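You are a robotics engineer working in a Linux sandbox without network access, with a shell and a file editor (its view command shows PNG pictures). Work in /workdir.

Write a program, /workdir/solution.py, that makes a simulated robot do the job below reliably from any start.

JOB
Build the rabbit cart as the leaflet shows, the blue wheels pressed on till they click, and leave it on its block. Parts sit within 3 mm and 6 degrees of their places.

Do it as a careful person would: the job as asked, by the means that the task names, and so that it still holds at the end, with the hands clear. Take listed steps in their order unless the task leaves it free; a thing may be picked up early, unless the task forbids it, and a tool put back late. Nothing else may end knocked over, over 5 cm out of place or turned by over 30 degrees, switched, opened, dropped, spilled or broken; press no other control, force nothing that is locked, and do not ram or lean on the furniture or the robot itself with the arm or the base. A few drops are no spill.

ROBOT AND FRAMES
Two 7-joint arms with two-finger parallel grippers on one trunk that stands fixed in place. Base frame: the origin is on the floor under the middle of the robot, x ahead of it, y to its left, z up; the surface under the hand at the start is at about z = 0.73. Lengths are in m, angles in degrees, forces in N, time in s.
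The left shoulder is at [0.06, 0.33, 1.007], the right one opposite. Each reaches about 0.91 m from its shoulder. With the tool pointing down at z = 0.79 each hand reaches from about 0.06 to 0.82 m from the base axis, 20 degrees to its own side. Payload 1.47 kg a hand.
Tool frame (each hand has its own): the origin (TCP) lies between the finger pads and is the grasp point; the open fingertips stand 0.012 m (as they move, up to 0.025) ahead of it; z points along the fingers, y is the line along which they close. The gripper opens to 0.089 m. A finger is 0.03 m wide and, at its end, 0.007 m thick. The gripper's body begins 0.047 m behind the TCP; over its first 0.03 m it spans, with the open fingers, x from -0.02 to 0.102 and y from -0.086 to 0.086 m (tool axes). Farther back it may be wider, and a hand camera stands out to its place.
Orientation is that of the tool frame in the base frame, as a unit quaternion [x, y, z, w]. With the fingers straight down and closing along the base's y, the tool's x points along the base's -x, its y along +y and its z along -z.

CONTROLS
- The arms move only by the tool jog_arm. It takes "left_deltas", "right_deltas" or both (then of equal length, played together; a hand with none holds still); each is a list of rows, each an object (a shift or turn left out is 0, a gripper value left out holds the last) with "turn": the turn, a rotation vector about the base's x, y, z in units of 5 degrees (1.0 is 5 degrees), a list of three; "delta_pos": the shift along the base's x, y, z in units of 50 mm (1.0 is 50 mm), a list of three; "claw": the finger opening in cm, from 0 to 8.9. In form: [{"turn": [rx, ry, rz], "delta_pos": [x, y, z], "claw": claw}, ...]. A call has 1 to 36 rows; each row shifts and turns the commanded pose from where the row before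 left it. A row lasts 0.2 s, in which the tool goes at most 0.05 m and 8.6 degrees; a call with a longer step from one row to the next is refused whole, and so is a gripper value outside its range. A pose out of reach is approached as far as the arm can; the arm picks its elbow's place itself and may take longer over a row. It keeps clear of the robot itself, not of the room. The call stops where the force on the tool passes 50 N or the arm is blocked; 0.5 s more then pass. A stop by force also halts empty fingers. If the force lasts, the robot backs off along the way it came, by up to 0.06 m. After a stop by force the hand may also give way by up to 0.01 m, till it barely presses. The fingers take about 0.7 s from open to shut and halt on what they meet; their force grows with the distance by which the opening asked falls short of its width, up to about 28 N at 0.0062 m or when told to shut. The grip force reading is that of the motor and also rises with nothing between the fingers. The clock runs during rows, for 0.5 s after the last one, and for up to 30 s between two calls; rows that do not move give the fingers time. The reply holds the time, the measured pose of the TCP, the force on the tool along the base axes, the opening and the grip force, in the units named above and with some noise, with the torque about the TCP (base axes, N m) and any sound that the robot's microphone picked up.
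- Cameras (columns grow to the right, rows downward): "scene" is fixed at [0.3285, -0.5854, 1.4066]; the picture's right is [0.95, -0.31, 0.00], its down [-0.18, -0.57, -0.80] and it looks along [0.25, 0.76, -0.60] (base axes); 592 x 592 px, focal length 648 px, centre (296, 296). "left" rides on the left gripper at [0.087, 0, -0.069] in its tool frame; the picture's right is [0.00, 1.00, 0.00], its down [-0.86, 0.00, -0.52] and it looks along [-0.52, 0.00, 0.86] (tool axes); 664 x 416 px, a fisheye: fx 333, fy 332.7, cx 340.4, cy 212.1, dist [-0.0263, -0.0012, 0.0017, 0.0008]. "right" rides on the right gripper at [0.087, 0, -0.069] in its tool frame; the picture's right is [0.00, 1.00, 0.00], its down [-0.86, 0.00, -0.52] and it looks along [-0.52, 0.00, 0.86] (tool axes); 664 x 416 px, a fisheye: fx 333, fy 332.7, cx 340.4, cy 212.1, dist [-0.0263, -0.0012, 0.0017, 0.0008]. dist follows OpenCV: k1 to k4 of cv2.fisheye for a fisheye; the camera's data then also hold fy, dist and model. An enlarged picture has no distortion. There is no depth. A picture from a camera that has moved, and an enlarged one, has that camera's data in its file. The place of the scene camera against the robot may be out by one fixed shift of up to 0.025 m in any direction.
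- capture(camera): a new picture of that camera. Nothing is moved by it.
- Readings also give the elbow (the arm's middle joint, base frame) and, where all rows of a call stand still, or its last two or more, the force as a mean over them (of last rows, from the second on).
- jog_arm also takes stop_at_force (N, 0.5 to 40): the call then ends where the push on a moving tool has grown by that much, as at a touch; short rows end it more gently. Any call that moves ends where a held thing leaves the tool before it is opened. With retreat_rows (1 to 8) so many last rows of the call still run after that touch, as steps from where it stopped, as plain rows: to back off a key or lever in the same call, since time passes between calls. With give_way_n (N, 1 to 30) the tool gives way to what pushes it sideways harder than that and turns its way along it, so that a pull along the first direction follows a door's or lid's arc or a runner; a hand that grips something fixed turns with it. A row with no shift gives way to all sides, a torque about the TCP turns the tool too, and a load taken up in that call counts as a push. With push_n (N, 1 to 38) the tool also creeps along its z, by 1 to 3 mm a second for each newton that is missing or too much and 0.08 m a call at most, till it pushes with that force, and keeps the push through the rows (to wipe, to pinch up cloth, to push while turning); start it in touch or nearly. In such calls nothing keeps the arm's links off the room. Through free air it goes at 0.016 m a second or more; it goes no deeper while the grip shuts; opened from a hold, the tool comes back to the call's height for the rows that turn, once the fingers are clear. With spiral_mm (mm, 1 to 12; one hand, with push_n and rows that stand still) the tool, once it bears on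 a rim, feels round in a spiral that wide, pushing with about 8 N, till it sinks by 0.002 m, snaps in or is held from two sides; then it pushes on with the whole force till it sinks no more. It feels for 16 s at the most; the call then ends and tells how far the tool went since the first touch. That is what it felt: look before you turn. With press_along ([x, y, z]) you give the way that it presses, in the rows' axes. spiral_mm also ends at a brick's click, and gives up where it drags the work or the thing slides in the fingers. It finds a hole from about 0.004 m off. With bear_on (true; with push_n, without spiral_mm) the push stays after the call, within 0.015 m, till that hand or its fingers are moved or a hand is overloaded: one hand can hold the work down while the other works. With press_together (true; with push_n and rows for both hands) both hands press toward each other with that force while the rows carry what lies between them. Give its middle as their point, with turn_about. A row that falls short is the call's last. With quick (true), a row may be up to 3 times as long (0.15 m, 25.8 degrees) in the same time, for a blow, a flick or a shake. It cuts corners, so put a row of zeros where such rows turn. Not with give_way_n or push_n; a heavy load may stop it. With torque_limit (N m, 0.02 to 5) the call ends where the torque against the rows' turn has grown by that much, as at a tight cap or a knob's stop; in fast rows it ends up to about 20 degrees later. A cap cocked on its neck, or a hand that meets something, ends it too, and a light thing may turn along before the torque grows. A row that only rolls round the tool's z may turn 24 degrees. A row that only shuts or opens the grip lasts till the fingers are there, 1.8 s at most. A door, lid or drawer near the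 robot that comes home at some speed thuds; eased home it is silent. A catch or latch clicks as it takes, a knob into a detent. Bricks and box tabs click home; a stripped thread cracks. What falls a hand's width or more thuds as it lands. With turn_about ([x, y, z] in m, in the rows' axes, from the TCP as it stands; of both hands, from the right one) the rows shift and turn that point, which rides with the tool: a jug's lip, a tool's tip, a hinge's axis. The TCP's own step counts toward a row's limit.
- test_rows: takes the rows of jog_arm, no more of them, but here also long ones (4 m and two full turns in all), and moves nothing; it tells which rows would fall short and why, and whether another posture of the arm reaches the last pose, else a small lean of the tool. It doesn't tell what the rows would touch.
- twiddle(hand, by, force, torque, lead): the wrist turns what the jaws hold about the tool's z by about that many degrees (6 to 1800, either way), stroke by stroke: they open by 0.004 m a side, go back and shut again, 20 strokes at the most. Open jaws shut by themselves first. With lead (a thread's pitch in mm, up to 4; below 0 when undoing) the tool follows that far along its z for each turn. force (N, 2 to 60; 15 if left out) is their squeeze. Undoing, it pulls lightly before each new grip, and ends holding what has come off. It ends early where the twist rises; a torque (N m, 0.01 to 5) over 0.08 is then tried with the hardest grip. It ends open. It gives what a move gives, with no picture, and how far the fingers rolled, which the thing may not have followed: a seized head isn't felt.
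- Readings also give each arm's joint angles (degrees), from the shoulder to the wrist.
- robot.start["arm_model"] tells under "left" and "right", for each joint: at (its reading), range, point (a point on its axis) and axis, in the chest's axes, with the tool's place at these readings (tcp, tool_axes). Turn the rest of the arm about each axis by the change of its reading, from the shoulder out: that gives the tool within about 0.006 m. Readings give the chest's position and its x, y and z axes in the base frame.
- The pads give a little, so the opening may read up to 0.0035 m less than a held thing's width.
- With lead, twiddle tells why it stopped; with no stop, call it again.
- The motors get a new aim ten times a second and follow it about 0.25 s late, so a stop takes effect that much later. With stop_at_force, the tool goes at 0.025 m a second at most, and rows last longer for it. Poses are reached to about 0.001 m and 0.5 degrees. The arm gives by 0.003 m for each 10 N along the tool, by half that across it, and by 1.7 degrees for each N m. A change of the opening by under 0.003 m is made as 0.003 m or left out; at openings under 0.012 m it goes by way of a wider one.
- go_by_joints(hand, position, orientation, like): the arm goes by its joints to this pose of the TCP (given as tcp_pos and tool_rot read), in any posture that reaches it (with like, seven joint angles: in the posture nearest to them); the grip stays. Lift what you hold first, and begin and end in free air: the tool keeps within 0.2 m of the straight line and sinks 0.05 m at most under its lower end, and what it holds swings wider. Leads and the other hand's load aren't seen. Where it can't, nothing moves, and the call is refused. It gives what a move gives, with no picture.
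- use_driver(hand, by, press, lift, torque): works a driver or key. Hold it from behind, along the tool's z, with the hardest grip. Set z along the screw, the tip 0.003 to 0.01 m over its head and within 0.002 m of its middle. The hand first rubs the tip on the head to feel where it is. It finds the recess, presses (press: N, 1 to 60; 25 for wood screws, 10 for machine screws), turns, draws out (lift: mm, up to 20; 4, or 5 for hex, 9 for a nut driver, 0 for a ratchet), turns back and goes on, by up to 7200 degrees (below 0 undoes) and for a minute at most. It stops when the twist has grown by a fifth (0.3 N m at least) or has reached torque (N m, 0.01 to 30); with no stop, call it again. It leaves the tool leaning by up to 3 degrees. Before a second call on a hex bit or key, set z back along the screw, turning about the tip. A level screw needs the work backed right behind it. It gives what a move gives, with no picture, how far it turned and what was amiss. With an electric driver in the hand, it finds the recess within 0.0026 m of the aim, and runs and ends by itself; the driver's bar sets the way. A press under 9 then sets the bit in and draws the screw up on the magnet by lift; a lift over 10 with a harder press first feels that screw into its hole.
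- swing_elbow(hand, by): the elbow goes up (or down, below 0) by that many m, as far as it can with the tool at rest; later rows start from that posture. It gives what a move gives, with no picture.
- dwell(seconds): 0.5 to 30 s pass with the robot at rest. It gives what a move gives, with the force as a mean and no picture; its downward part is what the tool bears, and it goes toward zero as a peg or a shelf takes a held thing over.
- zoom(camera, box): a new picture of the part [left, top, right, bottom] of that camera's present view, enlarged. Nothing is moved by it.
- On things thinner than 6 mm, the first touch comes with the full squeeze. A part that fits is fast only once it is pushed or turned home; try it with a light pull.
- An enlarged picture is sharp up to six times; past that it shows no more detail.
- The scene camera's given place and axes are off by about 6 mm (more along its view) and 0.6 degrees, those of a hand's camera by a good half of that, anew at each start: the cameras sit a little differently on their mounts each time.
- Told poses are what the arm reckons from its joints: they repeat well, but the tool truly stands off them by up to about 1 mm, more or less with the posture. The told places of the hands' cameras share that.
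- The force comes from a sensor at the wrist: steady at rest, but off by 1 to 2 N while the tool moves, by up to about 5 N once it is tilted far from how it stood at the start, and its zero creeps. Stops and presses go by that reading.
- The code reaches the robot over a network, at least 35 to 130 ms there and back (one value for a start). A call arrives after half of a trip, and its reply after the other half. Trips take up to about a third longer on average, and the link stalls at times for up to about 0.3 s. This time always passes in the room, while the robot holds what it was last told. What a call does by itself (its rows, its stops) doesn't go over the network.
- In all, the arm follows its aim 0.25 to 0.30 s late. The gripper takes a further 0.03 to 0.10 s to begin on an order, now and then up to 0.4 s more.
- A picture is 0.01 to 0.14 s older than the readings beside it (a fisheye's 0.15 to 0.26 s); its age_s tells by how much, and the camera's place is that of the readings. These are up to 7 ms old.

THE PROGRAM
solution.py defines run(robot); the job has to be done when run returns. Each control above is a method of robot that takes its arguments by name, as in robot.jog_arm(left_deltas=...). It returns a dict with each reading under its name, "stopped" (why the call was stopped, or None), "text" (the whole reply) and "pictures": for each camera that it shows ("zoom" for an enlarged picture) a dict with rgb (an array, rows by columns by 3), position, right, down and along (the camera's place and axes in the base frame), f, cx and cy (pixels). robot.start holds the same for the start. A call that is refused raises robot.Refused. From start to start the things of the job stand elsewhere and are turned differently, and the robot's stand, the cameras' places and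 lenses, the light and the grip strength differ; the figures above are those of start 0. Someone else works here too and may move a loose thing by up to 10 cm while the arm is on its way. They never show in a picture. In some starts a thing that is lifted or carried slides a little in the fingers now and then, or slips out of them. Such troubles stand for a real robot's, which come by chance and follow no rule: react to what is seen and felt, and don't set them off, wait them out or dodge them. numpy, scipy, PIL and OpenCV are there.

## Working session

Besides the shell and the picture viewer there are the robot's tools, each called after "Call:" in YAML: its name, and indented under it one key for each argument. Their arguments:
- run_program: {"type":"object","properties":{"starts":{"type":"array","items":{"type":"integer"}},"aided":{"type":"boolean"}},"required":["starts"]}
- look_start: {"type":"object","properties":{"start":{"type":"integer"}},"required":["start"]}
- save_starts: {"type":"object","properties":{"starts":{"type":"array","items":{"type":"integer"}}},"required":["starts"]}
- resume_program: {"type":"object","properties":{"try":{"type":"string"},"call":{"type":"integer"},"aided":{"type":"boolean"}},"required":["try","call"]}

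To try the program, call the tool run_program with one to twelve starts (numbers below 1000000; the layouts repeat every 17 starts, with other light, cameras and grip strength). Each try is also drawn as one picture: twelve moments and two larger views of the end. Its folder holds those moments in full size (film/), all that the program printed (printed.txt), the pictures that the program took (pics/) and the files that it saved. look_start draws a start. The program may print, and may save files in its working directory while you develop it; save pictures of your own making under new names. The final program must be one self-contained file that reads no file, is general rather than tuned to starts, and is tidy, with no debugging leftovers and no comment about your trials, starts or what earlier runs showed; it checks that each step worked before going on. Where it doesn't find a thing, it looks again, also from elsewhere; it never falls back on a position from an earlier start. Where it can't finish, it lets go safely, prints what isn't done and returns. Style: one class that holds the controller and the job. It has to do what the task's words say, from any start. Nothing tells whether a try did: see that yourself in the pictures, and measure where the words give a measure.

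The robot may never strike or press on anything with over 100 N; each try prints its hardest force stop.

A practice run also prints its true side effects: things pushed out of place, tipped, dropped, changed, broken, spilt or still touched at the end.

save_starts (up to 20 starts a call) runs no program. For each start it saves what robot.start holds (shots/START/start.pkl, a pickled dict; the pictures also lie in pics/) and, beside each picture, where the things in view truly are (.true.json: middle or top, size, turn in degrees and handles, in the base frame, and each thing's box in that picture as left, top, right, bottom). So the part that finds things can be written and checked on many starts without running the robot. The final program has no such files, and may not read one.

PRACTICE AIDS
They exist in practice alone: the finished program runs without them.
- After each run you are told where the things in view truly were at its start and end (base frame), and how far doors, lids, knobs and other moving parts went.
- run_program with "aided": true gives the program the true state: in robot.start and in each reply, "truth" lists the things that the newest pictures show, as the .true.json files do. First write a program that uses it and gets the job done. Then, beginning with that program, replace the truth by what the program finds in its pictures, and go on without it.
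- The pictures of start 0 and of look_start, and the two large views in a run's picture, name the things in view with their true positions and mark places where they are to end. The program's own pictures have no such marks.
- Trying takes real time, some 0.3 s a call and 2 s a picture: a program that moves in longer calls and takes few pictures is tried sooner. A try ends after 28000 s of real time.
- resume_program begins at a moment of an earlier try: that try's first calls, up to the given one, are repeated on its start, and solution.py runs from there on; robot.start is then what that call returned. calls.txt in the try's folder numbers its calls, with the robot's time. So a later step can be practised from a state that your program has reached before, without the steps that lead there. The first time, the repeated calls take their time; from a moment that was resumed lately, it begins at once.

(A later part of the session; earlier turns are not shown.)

View /workdir/pics/m1.png

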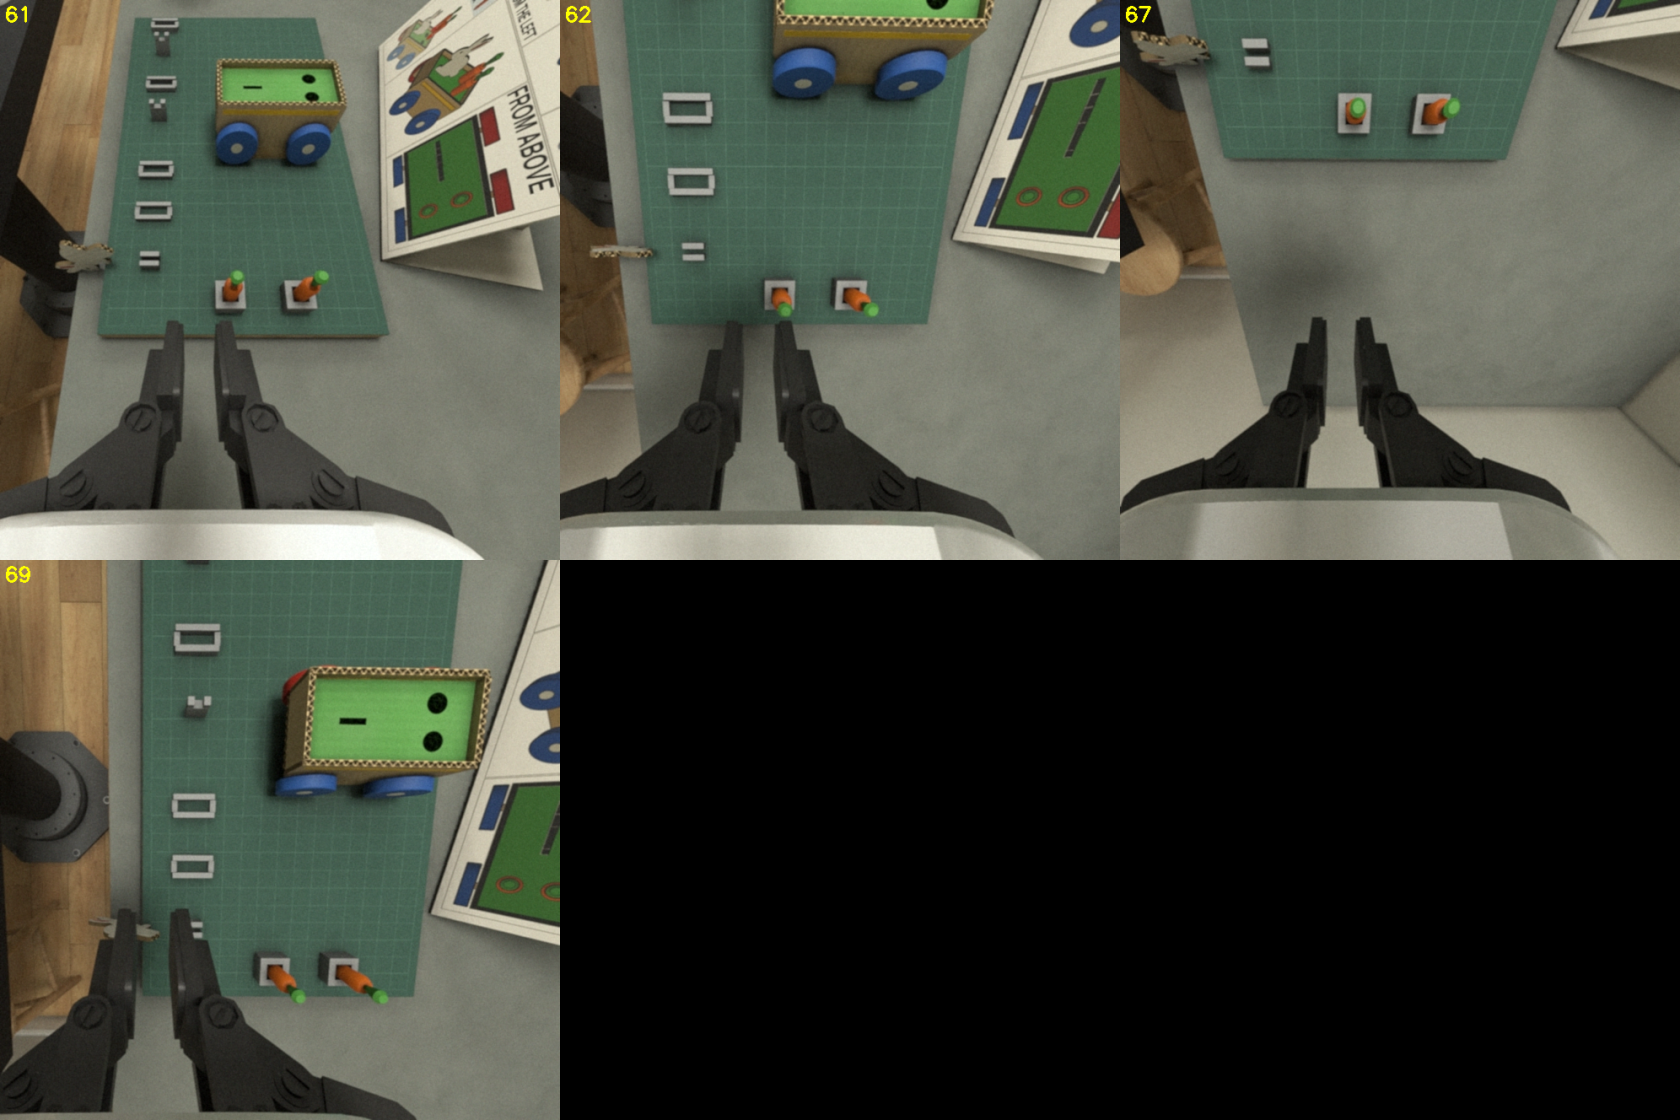

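```bash
cd /workdir; wc -l src/*; diff -r src /tmp/src_043 && echo same; cat src/1_geometry.py
```

```text
  250 src/1_geometry.py
  330 src/2_vision.py
  176 src/3_plans.py
  848 src/4_job.py
 1604 total
same
"""Builds the rabbit cart: two axles, two blue wheels, the rabbit and two carrots.

All poses are 4 x 4 matrices in the board's frame (origin in the middle of the mat, z up).
Things are modelled as coloured convex pieces. A hand's camera is located by the mat's grid, and
a thing by fitting its outline to the colour edges in the pictures.
"""
from collections import Counter
from contextlib import suppress
from functools import lru_cache
from itertools import product, takewhile
from types import SimpleNamespace as Record

import cv2
import numpy as np
from scipy.linalg import block_diag
from scipy.ndimage import gaussian_filter, map_coordinates
from scipy.spatial import ConvexHull, cKDTree
from scipy.spatial.transform import Rotation

MM = 0.001
X, Y, Z = np.eye(3)
HANDS = ("left", "right")


# ---------------------------------------------------------------- poses

def turn(axis, degrees):
    return Rotation.from_rotvec(np.radians(degrees) * np.asarray(axis, float)).as_matrix()


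def frame(rotation=np.eye(3), origin=(0, 0, 0)):
    pose = np.eye(4)
    pose[:3, :3], pose[:3, 3] = rotation, origin
    return pose


def shifted(pose, by):
    return frame(pose[:3, :3], pose[:3, 3] + by)


def turned(pose, rotation, about):
    return frame(rotation @ pose[:3, :3], about + rotation @ (pose[:3, 3] - about))


def inverse(pose):
    return frame(pose[:3, :3].T, -pose[:3, :3].T @ pose[:3, 3])


def mapped(pose, points):
    return np.asarray(points) @ pose[:3, :3].T + pose[:3, 3]


def unit(vectors):
    return vectors / (np.linalg.norm(vectors, axis=-1, keepdims=True) + 1e-12)


def turn_between(start, end):
    """The rotation vector, in degrees, that takes one pose's axes to the other's."""
    return np.degrees(Rotation.from_matrix(end[:3, :3] @ start[:3, :3].T).as_rotvec())


def angle_between(a, b):
    return np.degrees(np.arctan2(np.linalg.norm(np.cross(a, b)), np.dot(a, b)))


def swing(a, b):
    """The smallest rotation that takes direction a to direction b."""
    return turn(unit(np.cross(a, b)), angle_between(a, b))


def tool_axes(heading, lean):
    """Fingers down with the camera toward `heading`, then leaning so that the camera comes on top."""
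    return turn(Z, heading) @ turn(X, 180) @ turn(Y, lean)


# ---------------------------------------------------------------- shapes (sizes in mm)

def piece(colour, corners):
    corners = np.array(corners, float) * MM
    hull = ConvexHull(corners)
    centre = (corners.min(0) + corners.max(0)) / 2
    return Record(colour=colour, corners=corners[hull.vertices], centre=centre,
                  radius=np.linalg.norm(corners - centre, axis=1).max(),
                  planes=np.unique(hull.equations.round(7), axis=0),
                  triangles=corners[hull.simplices], normals=hull.equations[:, :3])


def box(colour, xs, ys, zs):
    return piece(colour, [(x, y, z) for x in xs for y in ys for z in zs])


def oval(u, v, long, short=None, lean=0):
    t = np.linspace(0, 2 * np.pi, 32, endpoint=False)
    rim = np.c_[long * np.cos(t), (short or long) * np.sin(t)]
    return rim @ turn(Z, lean)[:2, :2].T + (u, v)


def lathe(colour, profile, x=0, y=0):
    """A round piece along z, from (z, radius) pairs."""
    return piece(colour, [(u, v, z) for z, radius in profile for u, v in oval(x, y, radius)])


def plate(colour, outline, ys):
    """An (x, z) outline drawn out along y."""
    return piece(colour, [(x, y, z) for x, z in outline for y in ys])


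def depth_inside(part, points):
    """How far each point lies inside a piece; below 0 outside it."""
    return -(points @ part.planes[:, :3].T + part.planes[:, 3]).max(-1)


def shape(pieces, spacing=2.5):
    """A thing's pieces, with points spread evenly over its outer skin."""
    random = np.random.default_rng(0)
    points, normals, colours = [], [], []
    for part in pieces:
        a, b, c = part.triangles.transpose(1, 0, 2)
        ends = np.cumsum(np.linalg.norm(np.cross(b - a, c - a), axis=1) / 2 / (spacing * MM) ** 2)
        index = np.searchsorted(ends, np.arange(0.5, ends[-1]))
        skin = np.einsum("nk,nkd->nd", random.dirichlet([1, 1, 1], len(index)), part.triangles[index])
        bare = np.ones(len(index), bool)
        for other in pieces:
            bare &= depth_inside(other, skin + 0.06 * MM * part.normals[index]) < 0
        points.append(skin[bare])
        normals.append(part.normals[index][bare])
        colours += [part.colour] * bare.sum()
    hull = piece("grey", np.vstack([part.corners for part in pieces]) / MM)
    return Record(pieces=pieces, skin=np.vstack(points), normals=np.vstack(normals),
                  colours=np.array(colours), hull=hull, corners=hull.corners, centre=hull.centre)


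def wheel_pieces(colour):
    """A wheel about z, its cap toward -z."""
    return [lathe(colour, [(-6, 25.3), (-5.3, 26), (5.3, 26), (6, 25.3)]),
            lathe("grey", [(-6.1, 7), (-5, 7)])]


def rabbit_pieces():
    """The rabbit in the x-z plane, its nose toward -x and the foot of its tab at the origin."""
    outlines = [[(-8.4, 0), (8.4, 0), (11.1, 3.3), (11.1, 22), (-11.1, 22), (-11.1, 3.3)],
                np.vstack([oval(-21.1, 24.2, 4.3), oval(12, 24.2, 4.3)]),
                np.maximum(oval(4.3, 38.4, 22.3, 19.5), (-50, 20)), oval(26.8, 31.2, 6.2),
                oval(-16.6, 56.2, 14.7, 11.3, 10), oval(-14, 77, 15.9, 5, 93.5), oval(-4.4, 75.5, 17.3, 5.7, 68)]
    layers = [("grey", (-2.5, -2.4)), ("card", (-2.4, 2.4)), ("grey", (2.4, 2.5))]
    return ([plate(colour, outline, ys) for outline in outlines for colour, ys in layers]
            + [plate("red", oval(-4.1, 77.4, 10.4, 2.2, 68), (side * 2.4, side * 2.6)) for side in (-1, 1)])


def body_pieces():
    """The body above the middle of its block, its slot toward -x; z counts from the mat."""
    wall = [(side * x, z) for side in (-1, 1) for x, z in [(62.2, 19.8), (72, 45.3), (72, 77)]]
    pieces = [plate("card", [(x, min(max(z, 34), 69.9)) for x, z in wall], (-33, 33)),
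              box("green", (-67, 67), (-32.4, 32.4), (69, 70.05)),
              box("dark", (-41.1, -18.9), (-2.6, 2.6), (69, 70.1))]
    for side in (-1, 1):
        pieces += [plate("card", wall, (side * 32.4, side * 37.35)),
                   box("card", (side * 67, side * 72), (-33, 33), (60, 77)),
                   box("yellow", (-66, 66), (side * 37, side * 37.55), (65.1, 70.7)),
                   lathe("dark", [(69, 8.25), (70.1, 8.25)], 38, side * 15)]
        pieces += [plate("dark", oval(x, 31, 4.2), (side * 37, side * 37.4)) for x in (-45, 45)]
    return pieces


def finger_reach(width):
    """How far the fingertips stand ahead of the TCP at an opening, both in mm."""
    return np.sqrt(55 ** 2 - (width / 2 - 9) ** 2) - 30.3


def finger_pieces(width):
    """The fingers as they look at an opening: pads, plates and backings, in the tool's frame."""
    def rounded(half_width, front, radius, length):
        corner = [(half_width - radius, 0), (half_width - 0.3 * radius, 0.3 * radius),
                  (half_width, radius), (half_width, length)]
        return [(side * x, front - back) for side in (-1, 1) for x, back in corner]

    tip = finger_reach(width)
    layers = [(rounded(14.2, tip - 1, 3, 37), 0, 1.8), (rounded(16.6, tip, 4, 41), 1.8, 6.9),
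              (rounded(9, tip - 12.1, 0, 33), 6, 13.7)]
    return [plate("dark", outline, (side * (width / 2 + inner), side * (width / 2 + outer)))
            for side in (-1, 1) for outline, inner, outer in layers]


@lru_cache(maxsize=None)
def hand_pieces(width):
    """The room that the gripper takes up, in the tool's frame: four pieces of fingers, then the rest."""
    tip, half = finger_reach(width), width / 2
    finger = [(15.2, tip + 0.4), (16.6, tip - 4), (16.6, tip - 41)]
    links = [(half + 2, tip - 38), (half + 16, tip - 38), (half + 50, tip - 62), (half + 46, tip - 82), (10, -70)]
    return ([plate("grey", [(end * x, z) for end in (-1, 1) for x, z in finger], (side * half, side * (half + 7)))
             for side in (-1, 1)]
            + [box("grey", (-9, 9), (side * half, side * (half + 13.7)), (tip - 12, tip - 45)) for side in (-1, 1)]
            + [piece("grey", [(x, side * y, z) for x in (-14, 14) for y, z in links]) for side in (-1, 1)]
            + [plate("grey", [(-19, -46), (27, -46), (-38, -150), (38, -150)], (-53, 53)),
               box("grey", (-57, -25), (-22, 22), (-118, -81)),
               plate("grey", [(70, -76), (97, -59), (113, -86), (86, -102)], (-15, 15)),
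               plate("grey", [(30, -130), (30, -116), (88, -98), (80, -86)], (-7, 7)),
               lathe("grey", [(-150, 53), (-180, 53), (-240, 115), (-290, 115)])])


WHEEL_HOLDER = shape([box("grey", (-21, 21), (-12, 12), (0, 8))])
SHAPES = {
    "board": shape([box("mat", (-160, 160), (-280, 280), (-0.5, 0)),
                    box("card", (-160, 160), (-280, 280), (-20, -0.5))], 50),
    "leaflet": shape([plate("print", [(180, -20), (185, -20), (370, 260), (375, 260)], (-320, 320))], 12),
    "body": shape(body_pieces()),
    "axle": shape(wheel_pieces("red") + [lathe("bright", [(5, 3.95), (91.6, 3.95), (94.2, 2.3)])]),
    "wheel": shape(wheel_pieces("blue") + [lathe("dark", [(5, 4.1), (6.05, 4.1)])]),
    "rabbit": shape(rabbit_pieces()),
    "carrot": shape([lathe("orange", [(0, 1), (8, 7.5), (46.4, 9.15), (52.2, 6.9)]),
                     lathe("green", [(52.2, 2.5), (70.2, 6.5), (74.1, 4)])]),
    "body holder": shape([box("card", (-28, 28), (-32, 32), (20, 34)), box("card", (-28, 28), (-37, 37), (0, 20))]),
    "axle holder": shape(WHEEL_HOLDER.pieces + [box("grey", (-10, 10), (-70, -63), (0, 29))]),
    "wheel holder": WHEEL_HOLDER,
    "rabbit holder": shape([box("grey", (-11, 11), (-9, 9), (0, 14))]),
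    "carrot holder": shape([box("grey", (-14.5, 14.5), (-14.5, 14.5), (0, 20))]),
}
MARKS = {"body": "green", "axle": "red", "wheel": "blue", "carrot": "orange", "rabbit": "grey"}


def thing(kind, pose):
    return Record(kind=kind, pieces=SHAPES[kind].pieces, pose=pose)


def middle(item):
    return mapped(item.pose, SHAPES[item.kind].centre)


def ground(points):
    """The height of the mat, or of the table beside it, under points."""
    return np.where((abs(points[..., :2]) < (0.163, 0.283)).all(-1), 0, -0.02)


def depth_in(things, points):
    """How far each point lies inside any of the things; below 0 outside them all."""
    depth = np.full(len(points), -1.0)
    for item in things:
        local, hull = mapped(inverse(item.pose), points), SHAPES[item.kind].hull
        near = np.flatnonzero(((local > hull.corners.min(0) - MM) & (local < hull.corners.max(0) + MM)).all(1))
        depth[near] = np.max([depth[near]] + [depth_inside(part, local[near]) for part in item.pieces], axis=0)
    return depth


def touches(pieces, pose, points, margin):
    """Whether any of the points comes within `margin` of the pieces at a pose."""
    def close(corners, points):
        return points[((points > corners.min(0) - margin) & (points < corners.max(0) + margin)).all(1)]

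    local = mapped(inverse(pose), close(mapped(pose, np.vstack([part.corners for part in pieces])), points))
    return any((depth_inside(part, close(part.corners, local)) > -margin).any() for part in pieces)
```

```bash
cd /workdir; cat src/2_vision.py
```

```text
# ---------------------------------------------------------------- pictures

TINTS = {"mat": (-0.33, -0.13), "green": (-0.45, -0.62), "red": (1.1, 0.0), "orange": (0.62, -0.9),
         "blue": (-0.55, 0.52), "card": (0.18, -0.42), "yellow": (0.2, -1.35), "grey": (0.0, -0.05)}
COLOURS = [*TINTS, "dark", "bright"]


def make_view(picture, camera, cast):
    """A picture with a likeness map for each colour; the mat's own tint tells the colour cast."""
    rgb = cv2.GaussianBlur(picture["rgb"].astype(np.float32), (0, 0), 0.8)
    light = np.log(rgb + 8)
    tint = np.dstack([light[..., 0] - light[..., 1], light[..., 2] - light[..., 1]])
    sparse = tint[::4, ::4].reshape(-1, 2) - TINTS["mat"]
    for radius in (0.16, 0.12, 0.08):
        near = np.linalg.norm(sparse - cast, axis=1) < radius
        if near.mean() > 0.02:
            cast = np.median(sparse[near], axis=0)
    tint = (tint - np.float32(cast)) * np.clip((rgb.max(2, keepdims=True) - 12) / 24, 0, 1)
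    nearness = {name: (0.004 + ((tint - np.float32(value)) ** 2).sum(2)) ** -3 for name, value in TINTS.items()}
    total = sum(nearness.values())
    likeness = {name: value / total for name, value in nearness.items()}
    likeness["dark"], likeness["bright"] = 4 - light.max(2), light.max(2) - 4.5
    return Record(rgb=rgb, likeness=likeness, cast=cast, camera=camera, f=picture["f"], hands=[],
                  middle=np.array([picture["cx"], picture["cy"]]) - 0.5, size=np.array(rgb.shape[1::-1]))


def camera_of(picture):
    u, _, v = np.linalg.svd(np.column_stack([picture["right"], picture["down"], picture["along"]]))
    return frame(u @ v, picture["position"])


def project(view, points):
    """Pixels and depths of points."""
    local = mapped(inverse(view.camera), points)
    depth = np.maximum(local[..., 2], 1e-4)
    return view.middle + view.f * local[..., :2] / depth[..., None], depth


def rays(view, pixels):
    flat = (np.asarray(pixels) - view.middle) / view.f
    return unit(np.concatenate([flat, np.ones_like(flat[..., :1])], -1)) @ view.camera[:3, :3].T


def in_picture(view, pixels, margin=0):
    return ((pixels >= margin) & (pixels <= view.size - 1 - margin)).all(-1)


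def sample(image, pixels):
    return map_coordinates(image, [pixels[..., 1], pixels[..., 0]], order=1, mode="nearest")


def first_hits(view, pixels, things):
    """Distance, colour and index of the thing that each pixel shows first."""
    directions = rays(view, pixels)
    distance = np.full(len(pixels), np.inf)
    colour, owner = np.full(len(pixels), "grey", "U6"), np.full(len(pixels), -1)
    for number, item in enumerate(things):
        eye = mapped(inverse(item.pose), view.camera[:3, 3])
        local = directions @ item.pose[:3, :3]
        for part in item.pieces:
            to_centre = part.centre - eye
            near = np.flatnonzero(to_centre @ to_centre - (local @ to_centre) ** 2 < part.radius ** 2)
            slope = local[near] @ part.planes[:, :3].T + 1e-12
            crossing = -(part.planes[:, :3] @ eye + part.planes[:, 3]) / slope
            enter = np.where(slope < 0, crossing, -np.inf).max(1)
            leave = np.where(slope > 0, crossing, np.inf).min(1)
            hit = (enter > 0.02) & (enter < leave) & (enter < distance[near])
            distance[near[hit]], colour[near[hit]], owner[near[hit]] = enter[hit], part.colour, number
    return distance, colour, owner


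def outline(view, item, others):
    """Points of a thing's outline that show as colour edges, with the colours on both sides."""
    eye = view.camera[:3, 3]
    points, tangents, inner = [np.zeros((0, 3))], [np.zeros((0, 3))], []
    for part in item.pieces:
        corners = mapped(item.pose, part.corners)
        local = (corners - eye) @ swing(Z, mapped(item.pose, part.centre) - eye)
        if local[:, 2].min() < 0.01:
            continue
        rim = corners[cv2.convexHull(np.float32(local[:, :2] / local[:, 2:]), returnPoints=False)[:, 0]]
        sides = np.roll(rim, -1, axis=0) - rim
        lengths = np.linalg.norm(np.cross(sides, unit(rim + sides / 2 - eye)), axis=1)
        ends = np.cumsum(lengths)
        spacing = max(3 * local[:, 2].mean() / view.f, MM)
        along = np.arange(spacing / 2, ends[-1], spacing)
        k = np.searchsorted(ends, along)
        points.append(rim[k] + sides[k] * (1 - (ends[k] - along) / lengths[k])[:, None])
        tangents.append(unit(sides[k]))
        inner += [part.colour] * len(k)
    points, inner = np.vstack(points), np.array(inner, "U6")
    pixels, _ = project(view, points)
    outward = unit(project(view, points + 0.1 * MM * np.vstack(tangents))[0] - pixels)[:, ::-1] * (1, -1)
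    keep = in_picture(view, pixels, 6)
    points, outward, inner, pixels = points[keep], outward[keep], inner[keep], pixels[keep]
    things = [item] + others + view.hands
    _, shown, owner = first_hits(view, pixels - 2.5 * outward, things)
    beyond, outer, _ = first_hits(view, pixels + 2.5 * outward, things)
    _, _, rim_owner = first_hits(view, pixels - 0.2 * outward, things)
    distance = np.linalg.norm(points - eye, axis=1)
    keep = (shown == inner) & (owner == 0) & (rim_owner == 0) & (outer != inner) & (beyond > distance - 4 * MM)
    return points[keep], outward[keep], inner[keep], outer[keep]


def peak(values, index):
    """Where between its neighbours each row's greatest value lies."""
    row = np.arange(len(values))
    before, top, after = (values[row, np.clip(index + k, 0, values.shape[1] - 1)] for k in (-1, 0, 1))
    return index + np.clip(0.5 * (after - before) / np.maximum(2 * top - before - after, 1e-9), -0.5, 0.5)


def sightings(view, points, pixels, across):
    """For points seen on lines through `pixels`: the planes through the camera that they lie in."""
    normals = unit(np.cross(rays(view, pixels), rays(view, pixels + across[:, ::-1] * (1, -1))))
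    pixel = project(view, points)[1] / view.f
    return np.c_[points, normals, normals @ view.camera[:3, 3], 0.4 * pixel + 0.03 * MM]


def edge_sightings(view, item, others, reach):
    """Looks up to `reach` across a thing's outline for its edges; also counts the places tried."""
    points, outward, inner, outer = outline(view, item, others)
    if not len(points):
        return np.zeros((0, 8)), 0
    pixels, depth = project(view, points)
    span = np.clip(reach * view.f / depth, 2.5, 70)[:, None]
    steps = np.arange(-int(span.max()) - 4, int(span.max()) + 5)
    line = pixels[:, None] + steps[:, None] * outward[:, None]
    contrast = np.zeros(line.shape[:2])
    for name, likeness in view.likeness.items():
        for side, sign in ((inner == name, 0.5), (outer == name, -0.5)):
            contrast[side] += sign * sample(likeness, line[side])
    score = sum(np.roll(contrast, k, 1) - np.roll(contrast, -k, 1) for k in (1, 2, 3)) / 3
    score *= (abs(steps) <= span) * (1 - 0.3 * abs(steps) / span)
    best = score.argmax(1)
    fine = np.arange(-3, 3.1, 0.5)
    line = pixels[:, None] + (steps[best, None] + fine)[..., None] * outward[:, None]
    colours = np.stack([sample(view.rgb[..., k], line) for k in range(3)], -1)
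    change = np.einsum("nsk,nk->ns", colours[:, 2:] - colours[:, :-2], unit(colours[:, -1] - colours[:, 0]))
    offset = steps[best] - 2.5 + 0.5 * peak(change, change[:, 1:-1].argmax(1) + 1)
    found = score.max(1) > 0.28
    return sightings(view, points, pixels + offset[:, None] * outward, outward)[found], len(points)


def board_sightings(view, reach):
    return edge_sightings(view, thing("board", np.eye(4)), [], reach)


def grid_sightings(view, reach):
    """Looks up to `reach` across the mat's grid lines for their bright ridges."""
    xs, ys = np.arange(-150, 151, 20), np.arange(-270, 271, 20)
    along_y = [(x, y + k, 0) for x in xs for y in ys[:-1] for k in (5, 10, 15)]
    along_x = [(x + k, y, 0) for x in xs[:-1] for y in ys for k in (5, 10, 15)]
    points = np.array(along_y + along_x) * MM
    directions = np.repeat([Y, X], [len(along_y), len(along_x)], axis=0)
    pixels, depth = project(view, points)
    tangent = unit(project(view, points + 0.1 * MM * directions)[0] - pixels)
    across = tangent[:, ::-1] * (1, -1)
    scale = abs(((project(view, points + MM * np.cross(directions, Z))[0] - pixels) * across).sum(1))
    mat = cv2.erode(cv2.blur(view.likeness["mat"], (7, 7)), np.ones((9, 9), np.uint8))
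    keep = in_picture(view, pixels, 8) & (sample(mat, pixels) > 0.6) & (scale > 0.6)
    if keep.sum() < 30:
        return np.zeros((0, 8)), 0
    points, pixels, tangent, across, scale = (a[keep] for a in (points, pixels, tangent, across, scale))
    grey, blur = np.log(view.rgb.mean(2) + 8), max(0.6, 0.25 * np.median(scale))
    ridges = gaussian_filter(grey, blur) - gaussian_filter(grey, 2 + 2 * blur)
    span = np.maximum(reach / MM * scale, 2)[:, None]
    steps = np.arange(-span.max() - 1, span.max() + 1, 0.5)
    line = pixels[:, None] + steps[:, None] * across[:, None]
    ridge = sum(sample(ridges, line + k * tangent[:, None]) for k in (-3, -1.5, 0, 1.5, 3)) / 5
    best = (ridge * (abs(steps) <= span)).argmax(1)
    offset = steps[0] + 0.5 * peak(ridge, best)
    found = ridge[np.arange(len(best)), best] > 0.008
    return sightings(view, points, pixels + offset[:, None] * across, across)[found], len(points)


def fit_pose(find, pose, centre, reaches, shift, tilt, axes=np.eye(3)):
    """Moves a pose till the points that find(pose, reach) gives lie in their planes.

    The pose is expected within `shift` (m) at `centre` and `tilt` (degrees) of where it starts, along `axes`.
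    Gives the pose, the share of the places tried that agree with it, and their number.
    """
    stiffness = block_diag(*(axes / np.square(spread) @ axes.T for spread in (shift, np.radians(tilt))))
    moved = np.zeros(6)
    for reach in reaches:
        seen, tried = find(pose, reach)
        if len(seen) < 8:
            return pose, 0.0, tried
        points, normals, offsets, noise = seen[:, :3], seen[:, 3:6], seen[:, 6], seen[:, 7]
        error = (points * normals).sum(1) - offsets
        slopes = np.c_[normals, np.cross(points - centre, normals)]
        step = np.zeros(6)
        for tolerance in reach * 0.6 ** np.arange(1, 7):
            weights = 0.1 / noise ** 2 / (1 + ((error + slopes @ step) / np.maximum(tolerance, noise)) ** 2)
            step = -np.linalg.solve((slopes.T * weights) @ slopes + stiffness,
                                    slopes.T @ (weights * error) + stiffness @ moved)
        pose = shifted(turned(pose, Rotation.from_rotvec(step[3:]).as_matrix(), centre), step[:3])
        centre, moved = centre + step[:3], moved + step
    agree = abs(error + slopes @ step) < 2 * noise + 0.15 * MM
    return pose, agree.sum() / tried, tried


def fit_thing(item, views, others, reach, *expected):
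    """Fits a thing's outline to the pictures; gives its pose, how well it agrees and on how many points."""
    def find(pose, within):
        seen = [edge_sightings(view, Record(pieces=item.pieces, pose=pose), others, within) for view in views]
        return np.vstack([rows for rows, _ in seen]), sum(tried for _, tried in seen)

    centre = mapped(item.pose, np.mean([part.centre for part in item.pieces], axis=0))
    reaches = [reach * 0.5 ** k for k in range(5) if reach * 0.5 ** k > MM] + [MM, 0.7 * MM]
    return fit_pose(find, item.pose, centre, reaches, *expected)


def convincing(kind):
    """The share of a thing's outline that agrees in a true fit, at the least; the rabbit's rim is corrugated."""
    return 0.48 if kind == "rabbit" else 0.55


def fit_camera(view, find, reaches, shift, tilt):
    """Moves a view's camera till the board is seen where it is; tells whether that worked."""
    camera = view.camera

    def in_old_frame(pose, reach):
        view.camera = inverse(pose) @ camera
        seen, tried = find(view, reach)
        normals = seen[:, 3:6] @ pose[:3, :3].T
        return np.c_[mapped(pose, seen[:, :3]), normals, normals @ camera[:3, 3], seen[:, 7]], tried

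    pose, agreement, _ = fit_pose(in_old_frame, np.eye(4), camera[:3, 3], reaches, shift, tilt)
    view.camera = inverse(pose) @ camera if agreement > 0.5 else camera
    return agreement > 0.5


def evidence(view, known):
    """For each colour a map from -1 to 1 of where it shows; 0 where known things explain the picture."""
    grid = np.stack(np.meshgrid(*(np.arange(1.5, side, 4) for side in view.size)), -1)
    expected = first_hits(view, grid.reshape(-1, 2), known + view.hands)[1].reshape(grid.shape[:2])
    explained = np.zeros(view.rgb.shape[:2], bool)
    for name in set(expected.ravel()) - {"mat"}:
        near = cv2.resize(cv2.dilate(np.uint8(expected == name), None), tuple(map(int, view.size))) > 0
        explained |= near & (view.likeness[name] > 0.25) if name in COLOURS else near
    return np.array([~explained * (2 * np.clip(view.likeness[name], 0, 1) - 1) for name in COLOURS], np.float16)


def cover(kind, rotations, centres, views, maps, count):
    """For each of many poses: how much of the thing's skin shows in its own colours."""
    if len(centres) * count > 100000:
        halves = zip(np.array_split(rotations, 2), np.array_split(centres, 2))
        return np.concatenate([cover(kind, *half, views, maps, count) for half in halves])
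    model = SHAPES[kind]
    chosen = np.linspace(0, len(model.skin) - 1, count).astype(int)
    channels = np.array([COLOURS.index(name) for name in model.colours[chosen]])
    points = (model.skin[chosen] - model.centre) @ rotations.transpose(0, 2, 1) + centres[:, None]
    normals = model.normals[chosen] @ rotations.transpose(0, 2, 1)
    total = np.zeros(len(centres))
    for view, found in zip(views, maps):
        pixels = project(view, points)[0]
        facing = np.maximum((normals * unit(view.camera[:3, 3] - points)).sum(-1), 0) * in_picture(view, pixels)
        column, row = np.clip(pixels + 0.5, 0, view.size - 1).astype(int).transpose(2, 0, 1)
        total += (facing * found[channels, row, column]).mean(1)
    return total


def guesses(kind, views, maps, random):
    """Turns and centres to start a search from, on the rays of unexplained pixels in the thing's colour."""
    channel, points = COLOURS.index(MARKS[kind]), [np.zeros((0, 3))]
    for view, found in zip(views, maps):
        spots = np.argwhere(cv2.erode(np.uint8(found[channel] > 0.3), None))[:, ::-1]
        if len(spots):
            directions, eye = rays(view, random.choice(spots, 8000)), view.camera[:3, 3]
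            heights = 0.11 * random.random(len(directions)) ** 2
            points.append(eye + directions * ((heights - eye[2]) / directions[:, 2])[:, None])
    points = np.vstack(points)
    points = points[(abs(points[:, :2]) < (0.22, 0.45)).all(1)]
    votes = random.random(len(points)) / 2
    for view, found in zip(views, maps):
        pixels = project(view, points)[0]
        votes += sample(np.float32(found[channel]), pixels) * in_picture(view, pixels)
    points = np.repeat(points[np.argsort(-votes)[:600]], 6, axis=0)
    rotations = Rotation.from_quat(random.normal(size=(len(points) + 1, 4))).as_matrix()[1:]
    model = SHAPES[kind]
    marks = random.choice(model.skin[model.colours == MARKS[kind]], len(points)) - model.centre
    return rotations, points - np.einsum("nij,nj->ni", rotations, marks)


def search(kind, views, known, near=None):
    """The pose in which a thing best explains the pictures, anywhere or close to `near`; else None."""
    random, model = np.random.default_rng(0), SHAPES[kind]
    maps = [evidence(view, known) for view in views]

    def scatter(rotations, centres, copies, shift, tilt):
        count = len(centres) * copies
        spread = random.random((count, 1)) * (np.arange(count) % copies > 0)[:, None]
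        turns = Rotation.from_rotvec(spread * random.normal(0, np.radians(tilt), (count, 3))).as_matrix()
        rotations = turns @ np.repeat(rotations, copies, axis=0)
        centres = np.repeat(centres, copies, axis=0) + spread * random.normal(0, shift, (count, 3))
        foot = (rotations[:, 2] @ (model.corners - model.centre).T).min(1)
        centres[:, 2] = np.maximum(centres[:, 2], ground(centres) - foot)
        return rotations, centres, cover(kind, rotations, centres, views, maps, 250)

    def fitted(rotation, centre):
        start = thing(kind, frame(rotation, centre - rotation @ model.centre))
        pose, agreement, tried = fit_thing(start, views, known, 6 * MM, 8 * MM, 15)
        area = cover(kind, pose[None, :3, :3], mapped(pose, [model.centre]), views, maps, 2000)[0]
        credible = agreement > convincing(kind) - 0.04 and tried > 40 and area > 0.03
        return Record(pose=pose, worth=agreement * area * credible)

    if near is None:
        rotations, centres = guesses(kind, views, maps, random)
        if not len(centres):
            return None
        rotations, centres, scores = scatter(rotations, centres, 1, 0, 0)
    else:
        rotations, centres, scores = scatter(near[None, :3, :3], mapped(near, [model.centre]), 2000, 15 * MM, 20)
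    for keep, shift, tilt in [(60, 12, 40), (50, 10, 30), (40, 8, 25), (30, 6, 20), (20, 5, 15),
                              (16, 4, 10), (12, 3, 8), (10, 2, 6), (10, 2, 4)]:
        best = np.argsort(-scores)[:keep]
        copies = 900 // keep
        rotations, centres, scores = scatter(rotations[best], centres[best], copies, shift * MM, tilt)
        best = scores.reshape(keep, copies).argmax(1) + copies * np.arange(keep)
        rotations, centres, scores = rotations[best], centres[best], scores[best]
    halves = [turn(axis, 180) for axis in (X, Y, Z) if near is None]
    rotations = np.array([rotation @ half for rotation in rotations for half in [np.eye(3), *halves]])
    centres = np.repeat(centres, len(halves) + 1, axis=0)
    order = np.argsort(-cover(kind, rotations, centres, views, maps, 2000))
    best = max((fitted(rotations[k], centres[k]) for k in order[:5]), key=lambda fit: fit.worth)
    flipped = [fitted(best.pose[:3, :3] @ half, mapped(best.pose, model.centre)) for half in halves]
    best = max([best, *flipped], key=lambda fit: fit.worth)
    return best.pose if best.worth else None
```

```bash
cd /workdir; cat src/3_plans.py
```

```text
# ---------------------------------------------------------------- grips, places and paths

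ROUND = ("axle", "wheel", "carrot")
WAY_IN = {"axle": Z, "wheel": Z, "rabbit": -Z, "carrot": -Z}
TIP = {"axle": 94 * MM * Z, "wheel": 6 * MM * Z, "rabbit": 0 * Z, "carrot": 5 * MM * Z}

# Where on the pads a grip may lie: across and behind the fingertip (mm), dislike.
# The edge of a flat thing that lies on the mat is reached only by the very tips.
PADS = [(2, 10, 0), (6, 7, 0.5), (9.5, 4.5, 1), (1, 4, 1.2), (12, 3, 3), (1, 2.5, 3.5)]
TIPS = [(2, 10, 0), (9.5, 4.5, 0.5), (1, 1.2, 1), (8, 1.2, 1.2), (13.5, 2, 1.5), (14.5, 0.9, 2),
        (1, 0.2, 2.5), (8, 0.2, 2.7), (15.2, 0, 3.5)]

# The rabbit's edge has opposite points (x, z) on its ears, on its tab and across its body.
RABBIT_EDGES = [(-18.7, 85.6, 3.6, 81.8), (-11.1, 8, 11.1, 8), (-25.3, 23.6, 32.9, 32.1), (-25.1, 22.5, 24.9, 45.9),
                (-8.4, 0, 12.8, 56.4), (-11.1, 3.3, 31.8, 35), (15, 21.2, -28.2, 62.3), (32.5, 28.8, -29.7, 60.3),
                (-25.5, 46.5, 2.1, 91.5)]

# How a thing can be gripped: the points that the two pads touch, how much wider they open (mm), pads, dislike.
WHEEL_GRIPS = [((0, -25.5, 0), (0, 25.5, 0), 13, PADS, 0), ((0, -25.5, 0), (0, 25.5, 0), 6, PADS, 4),
               ((17, 0, -6), (17, 0, 6), 9, PADS[:3], 6)]
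GRIPS = {"axle": WHEEL_GRIPS + [((0, -4, 50), (0, 4, 50), 14, PADS[:4], 6)],
         "wheel": WHEEL_GRIPS,
         "carrot": [((0, -9, 44), (0, 9, 44), 14, PADS, 0), ((0, -6, 68), (0, 6, 68), 12, PADS, 3)],
         "rabbit": [((0, -2.5, 46), (0, 2.5, 46), 19, PADS, 0)]
         + [((x, 0, z), (u, 0, w), 9, TIPS, 6) for x, z, u, w in RABBIT_EDGES]}

# How a loose thing can rest on the mat.
RESTS = {"axle": [turn(X, 104.5)], "wheel": [turn(X, -90), turn(X, 180)], "carrot": [turn(X, 90)],
         "rabbit": [turn(X, 90), turn(X, -90)]}

# How each kind is fitted: by which hands, and with which heading and lean (of the left one) by choice.
# Gaps are mm before the place: a part begins to enter at `entry`, is looked at again at each of `stages`, and may
# fall short of one by `slack`. `play` is how well its tip must be lined up along x, y and z, and `sag` how far it
# can slide down in the fingers and still be held (all in mm).
FITTING = {
    "axle": Record(hands=["left"], style=(-90, 40), entry=86.5, stages=(104, 92, 80, 22, 3), slack=3,
                   play=(0.7, 2, 0.7), sag=10),
    "wheel": Record(hands=["right"], style=(-90, 40), entry=10, stages=(28, 15, 1), slack=2.5,
                    play=(0.6, 2, 0.6), sag=5),
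    "rabbit": Record(hands=HANDS, style=(0, 20), entry=20, stages=(52, 24, 0), slack=2,
                     play=(0.5, 0.3, 2), sag=38),
    "carrot": Record(hands=HANDS, style=(-60, 30), entry=24, stages=(40, 28, 2), slack=6,
                     play=(0.8, 0.8, 2), sag=10),
    "body": Record(),
}

# The leaflet's places in the body's frame, in the order of its steps.
PLACES = [Record(name=name, kind=kind, pose=frame(rotation, np.array(origin) * MM), **vars(FITTING[kind]))
          for name, kind, rotation, origin in [
              ("the rear axle", "axle", turn(X, 90), (45, 45, 31)),
              ("the front axle", "axle", turn(X, 90), (-45, 45, 31)),
              ("the rear blue wheel", "wheel", turn(X, -90), (45, -45, 30.4)),
              ("the front blue wheel", "wheel", turn(X, -90), (-45, -45, 30.4)),
              ("the cart in the middle of its block", "body", np.eye(3), (0, 0, 0)),
              ("the rabbit", "rabbit", np.eye(3), (-30, 0, 50)),
              ("the first carrot", "carrot", np.eye(3), (38, 15, 46)),
              ("the second carrot", "carrot", np.eye(3), (38, -15, 46))]]
FRONT_WHEEL = PLACES[3]
WHEEL_TRACK = 90 * MM


@lru_cache(maxsize=None)
def grasps(kind):
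    """Tool poses in a thing's frame; each comes with its fingertips' corners and a key for its direction."""
    found = []
    for number, (first, second, spare, pads, dislike) in enumerate(GRIPS[kind]):
        across, width = unit(np.subtract(second, first)), np.linalg.norm(np.subtract(second, first))
        ahead = unit(Z - across[2] * across) if across[2] < 0.99 else X
        tips = np.array([(x, y * width / 2, finger_reach(width) - 2) for x in (-15, 15) for y in (-1, 1)]) * MM
        sides = (1,) if kind in ROUND and not across[2] else (1, -1)
        for side, angle, (x, back, awkward), edge in product(sides, range(0, 360, 10), pads, (-1, 1)):
            rotation = np.column_stack([np.cross(side * across, ahead), side * across, ahead]) @ turn(Y, angle)
            origin = np.add(first, second) / 2 - rotation @ (edge * x, 0, finger_reach(width) - back)
            pose = frame(rotation, origin * MM)
            found.append(Record(pose=pose, tips=mapped(pose, tips), width=width, opening=width + spare,
                                dislike=dislike + awkward, key=(number, side, angle)))
    return found


def rolls(kind, pose):
    """The poses that a thing's symmetry makes alike, one of them with a level y axis."""
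    if kind not in ROUND:
        return pose[None]
    axis = pose[:3, 2]
    level = unit(np.cross(axis, Z if abs(axis[2]) < 0.9 else X))
    base = frame(np.column_stack([np.cross(level, axis), level, axis]), pose[:3, 3])
    return np.array([base @ frame(turn(Z, angle)) for angle in range(0, 360, 10)])


def before(pose, place, gap):
    """The pose that lies `gap` mm before another on the way into a place."""
    return shifted(pose, -gap * MM * pose[:3, :3] @ WAY_IN[place.kind])


def offset_from(part, pose):
    """A part against a pose: the gap along its way in, the miss of its tip across that, and the angle."""
    way, tip = pose[:3, :3] @ WAY_IN[part.kind], TIP[part.kind]
    miss = mapped(pose, tip) - mapped(part.pose, tip)
    angle = (angle_between(part.pose[:3, 2], pose[:3, 2]) if part.kind in ROUND
             else np.linalg.norm(turn_between(part.pose, pose)))
    return Record(gap=miss @ way / MM, miss=np.linalg.norm(miss - (miss @ way) * way) / MM, angle=angle)


def resting(kind, rotation, spot):
    model = SHAPES[kind]
    return frame(rotation, np.r_[spot[:2] - (rotation @ model.centre)[:2], -(model.corners @ rotation[2]).min()])


def holder_of(part):
    """The stand under a part that is found upright."""
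    along = part.pose[:3, 2] if part.kind in ("axle", "wheel") else -part.pose[:3, 1]
    rotation = np.eye(3) if part.kind == "carrot" else turn(Z, np.degrees(np.arctan2(along[0], -along[1])))
    upright = abs(part.pose[2, 2]) < 0.15 if part.kind in ("axle", "wheel") else part.pose[2, 2] > 0.95
    return [thing(part.kind + " holder", frame(rotation, part.pose[:3, 3] * (1, 1, 0)))] if upright else []


def skin_of(things):
    return np.vstack([mapped(item.pose, SHAPES[item.kind].skin) for item in things])


def hand_fits(pose, width, points, margin):
    """Whether the hand keeps clear of points and ground: the fingers by `margin`, the rest by 3 mm more."""
    pieces = hand_pieces(round(width))
    for group, room in ((pieces[:4], margin), (pieces[4:], margin + 3 * MM)):
        corners = mapped(pose, np.vstack([part.corners for part in group]))
        if (corners[:, 2] - ground(corners)).min() < room or touches(group, pose, points, room):
            return False
    return True


def wrist_of(tools):
    return tools[..., :3, 3] - 0.247 * tools[..., :3, 2]


def within_reach(shoulder, tools):
    """Whether the stretched arm is long enough for these tool poses."""
    arm, pointing = wrist_of(tools) - shoulder, tools[..., :3, 2]
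    return np.hypot((arm * pointing).sum(-1), np.linalg.norm(np.cross(arm, pointing), axis=-1) - 0.076) < 0.64


def way_out(part, others, tool, width):
    """The shift after which a held part can best go straight up; it may lie under something."""
    points = np.vstack([skin_of([part])[::3], mapped(tool, shape(hand_pieces(round(width))[:6], 7).skin)])
    points = points[depth_in(others, points) < -0.5 * MM]

    def snag(shift):
        steps = np.vstack([np.linspace(0, 1, 15)[:, None] * shift, shift + np.linspace(0, 0.08, 20)[:, None] * Z])
        return np.maximum(depth_in(others, (points + steps[:, None]).reshape(-1, 3)) - 0.5 * MM, 0).sum()

    shifts = [np.zeros(3)]
    if snag(shifts[0]) > 2 * MM:
        shifts += [turn(Z, heading) @ turn(Y, lean) @ Z * length * MM
                   for heading, lean, length in product(range(0, 360, 30), (45, 70, 87), (12, 25, 45, 70))]
    return min(shifts, key=lambda shift: snag(shift) + 0.05 * np.linalg.norm(shift))


def heading_of(pose, bearing):
    """A tool's lean from straight down as a rotation vector, and its heading within half a turn of `bearing`."""
    lean = Rotation.from_matrix(swing(-Z, pose[:3, 2]))
    x = lean.inv().apply(pose[:3, 0])
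    return lean.as_rotvec(), (np.degrees(np.arctan2(x[1], x[0])) - bearing + 180) % 360 - 180 + bearing


def between(start, end, bearing, step, degrees):
    """Evenly spaced tool poses after `start` up to `end`; the wrist turns the way that avoids its stop."""
    (lean, heading), (last_lean, last_heading) = heading_of(start, bearing), heading_of(end, bearing)
    if np.linalg.norm(turn_between(start, end)) < 10:
        last_heading = heading + (last_heading - heading + 180) % 360 - 180
    sweep = abs(last_heading - heading) + np.degrees(np.linalg.norm(last_lean - lean))
    way = end[:3, 3] - start[:3, 3]
    count = int(max(np.linalg.norm(way) / step, sweep / degrees)) + 1
    return [frame(Rotation.from_rotvec(lean + share * (last_lean - lean)).as_matrix()
                  @ tool_axes(heading + share * (last_heading - heading), 0), start[:3, 3] + share * way)
            for share in np.arange(1, count + 1) / count]
```

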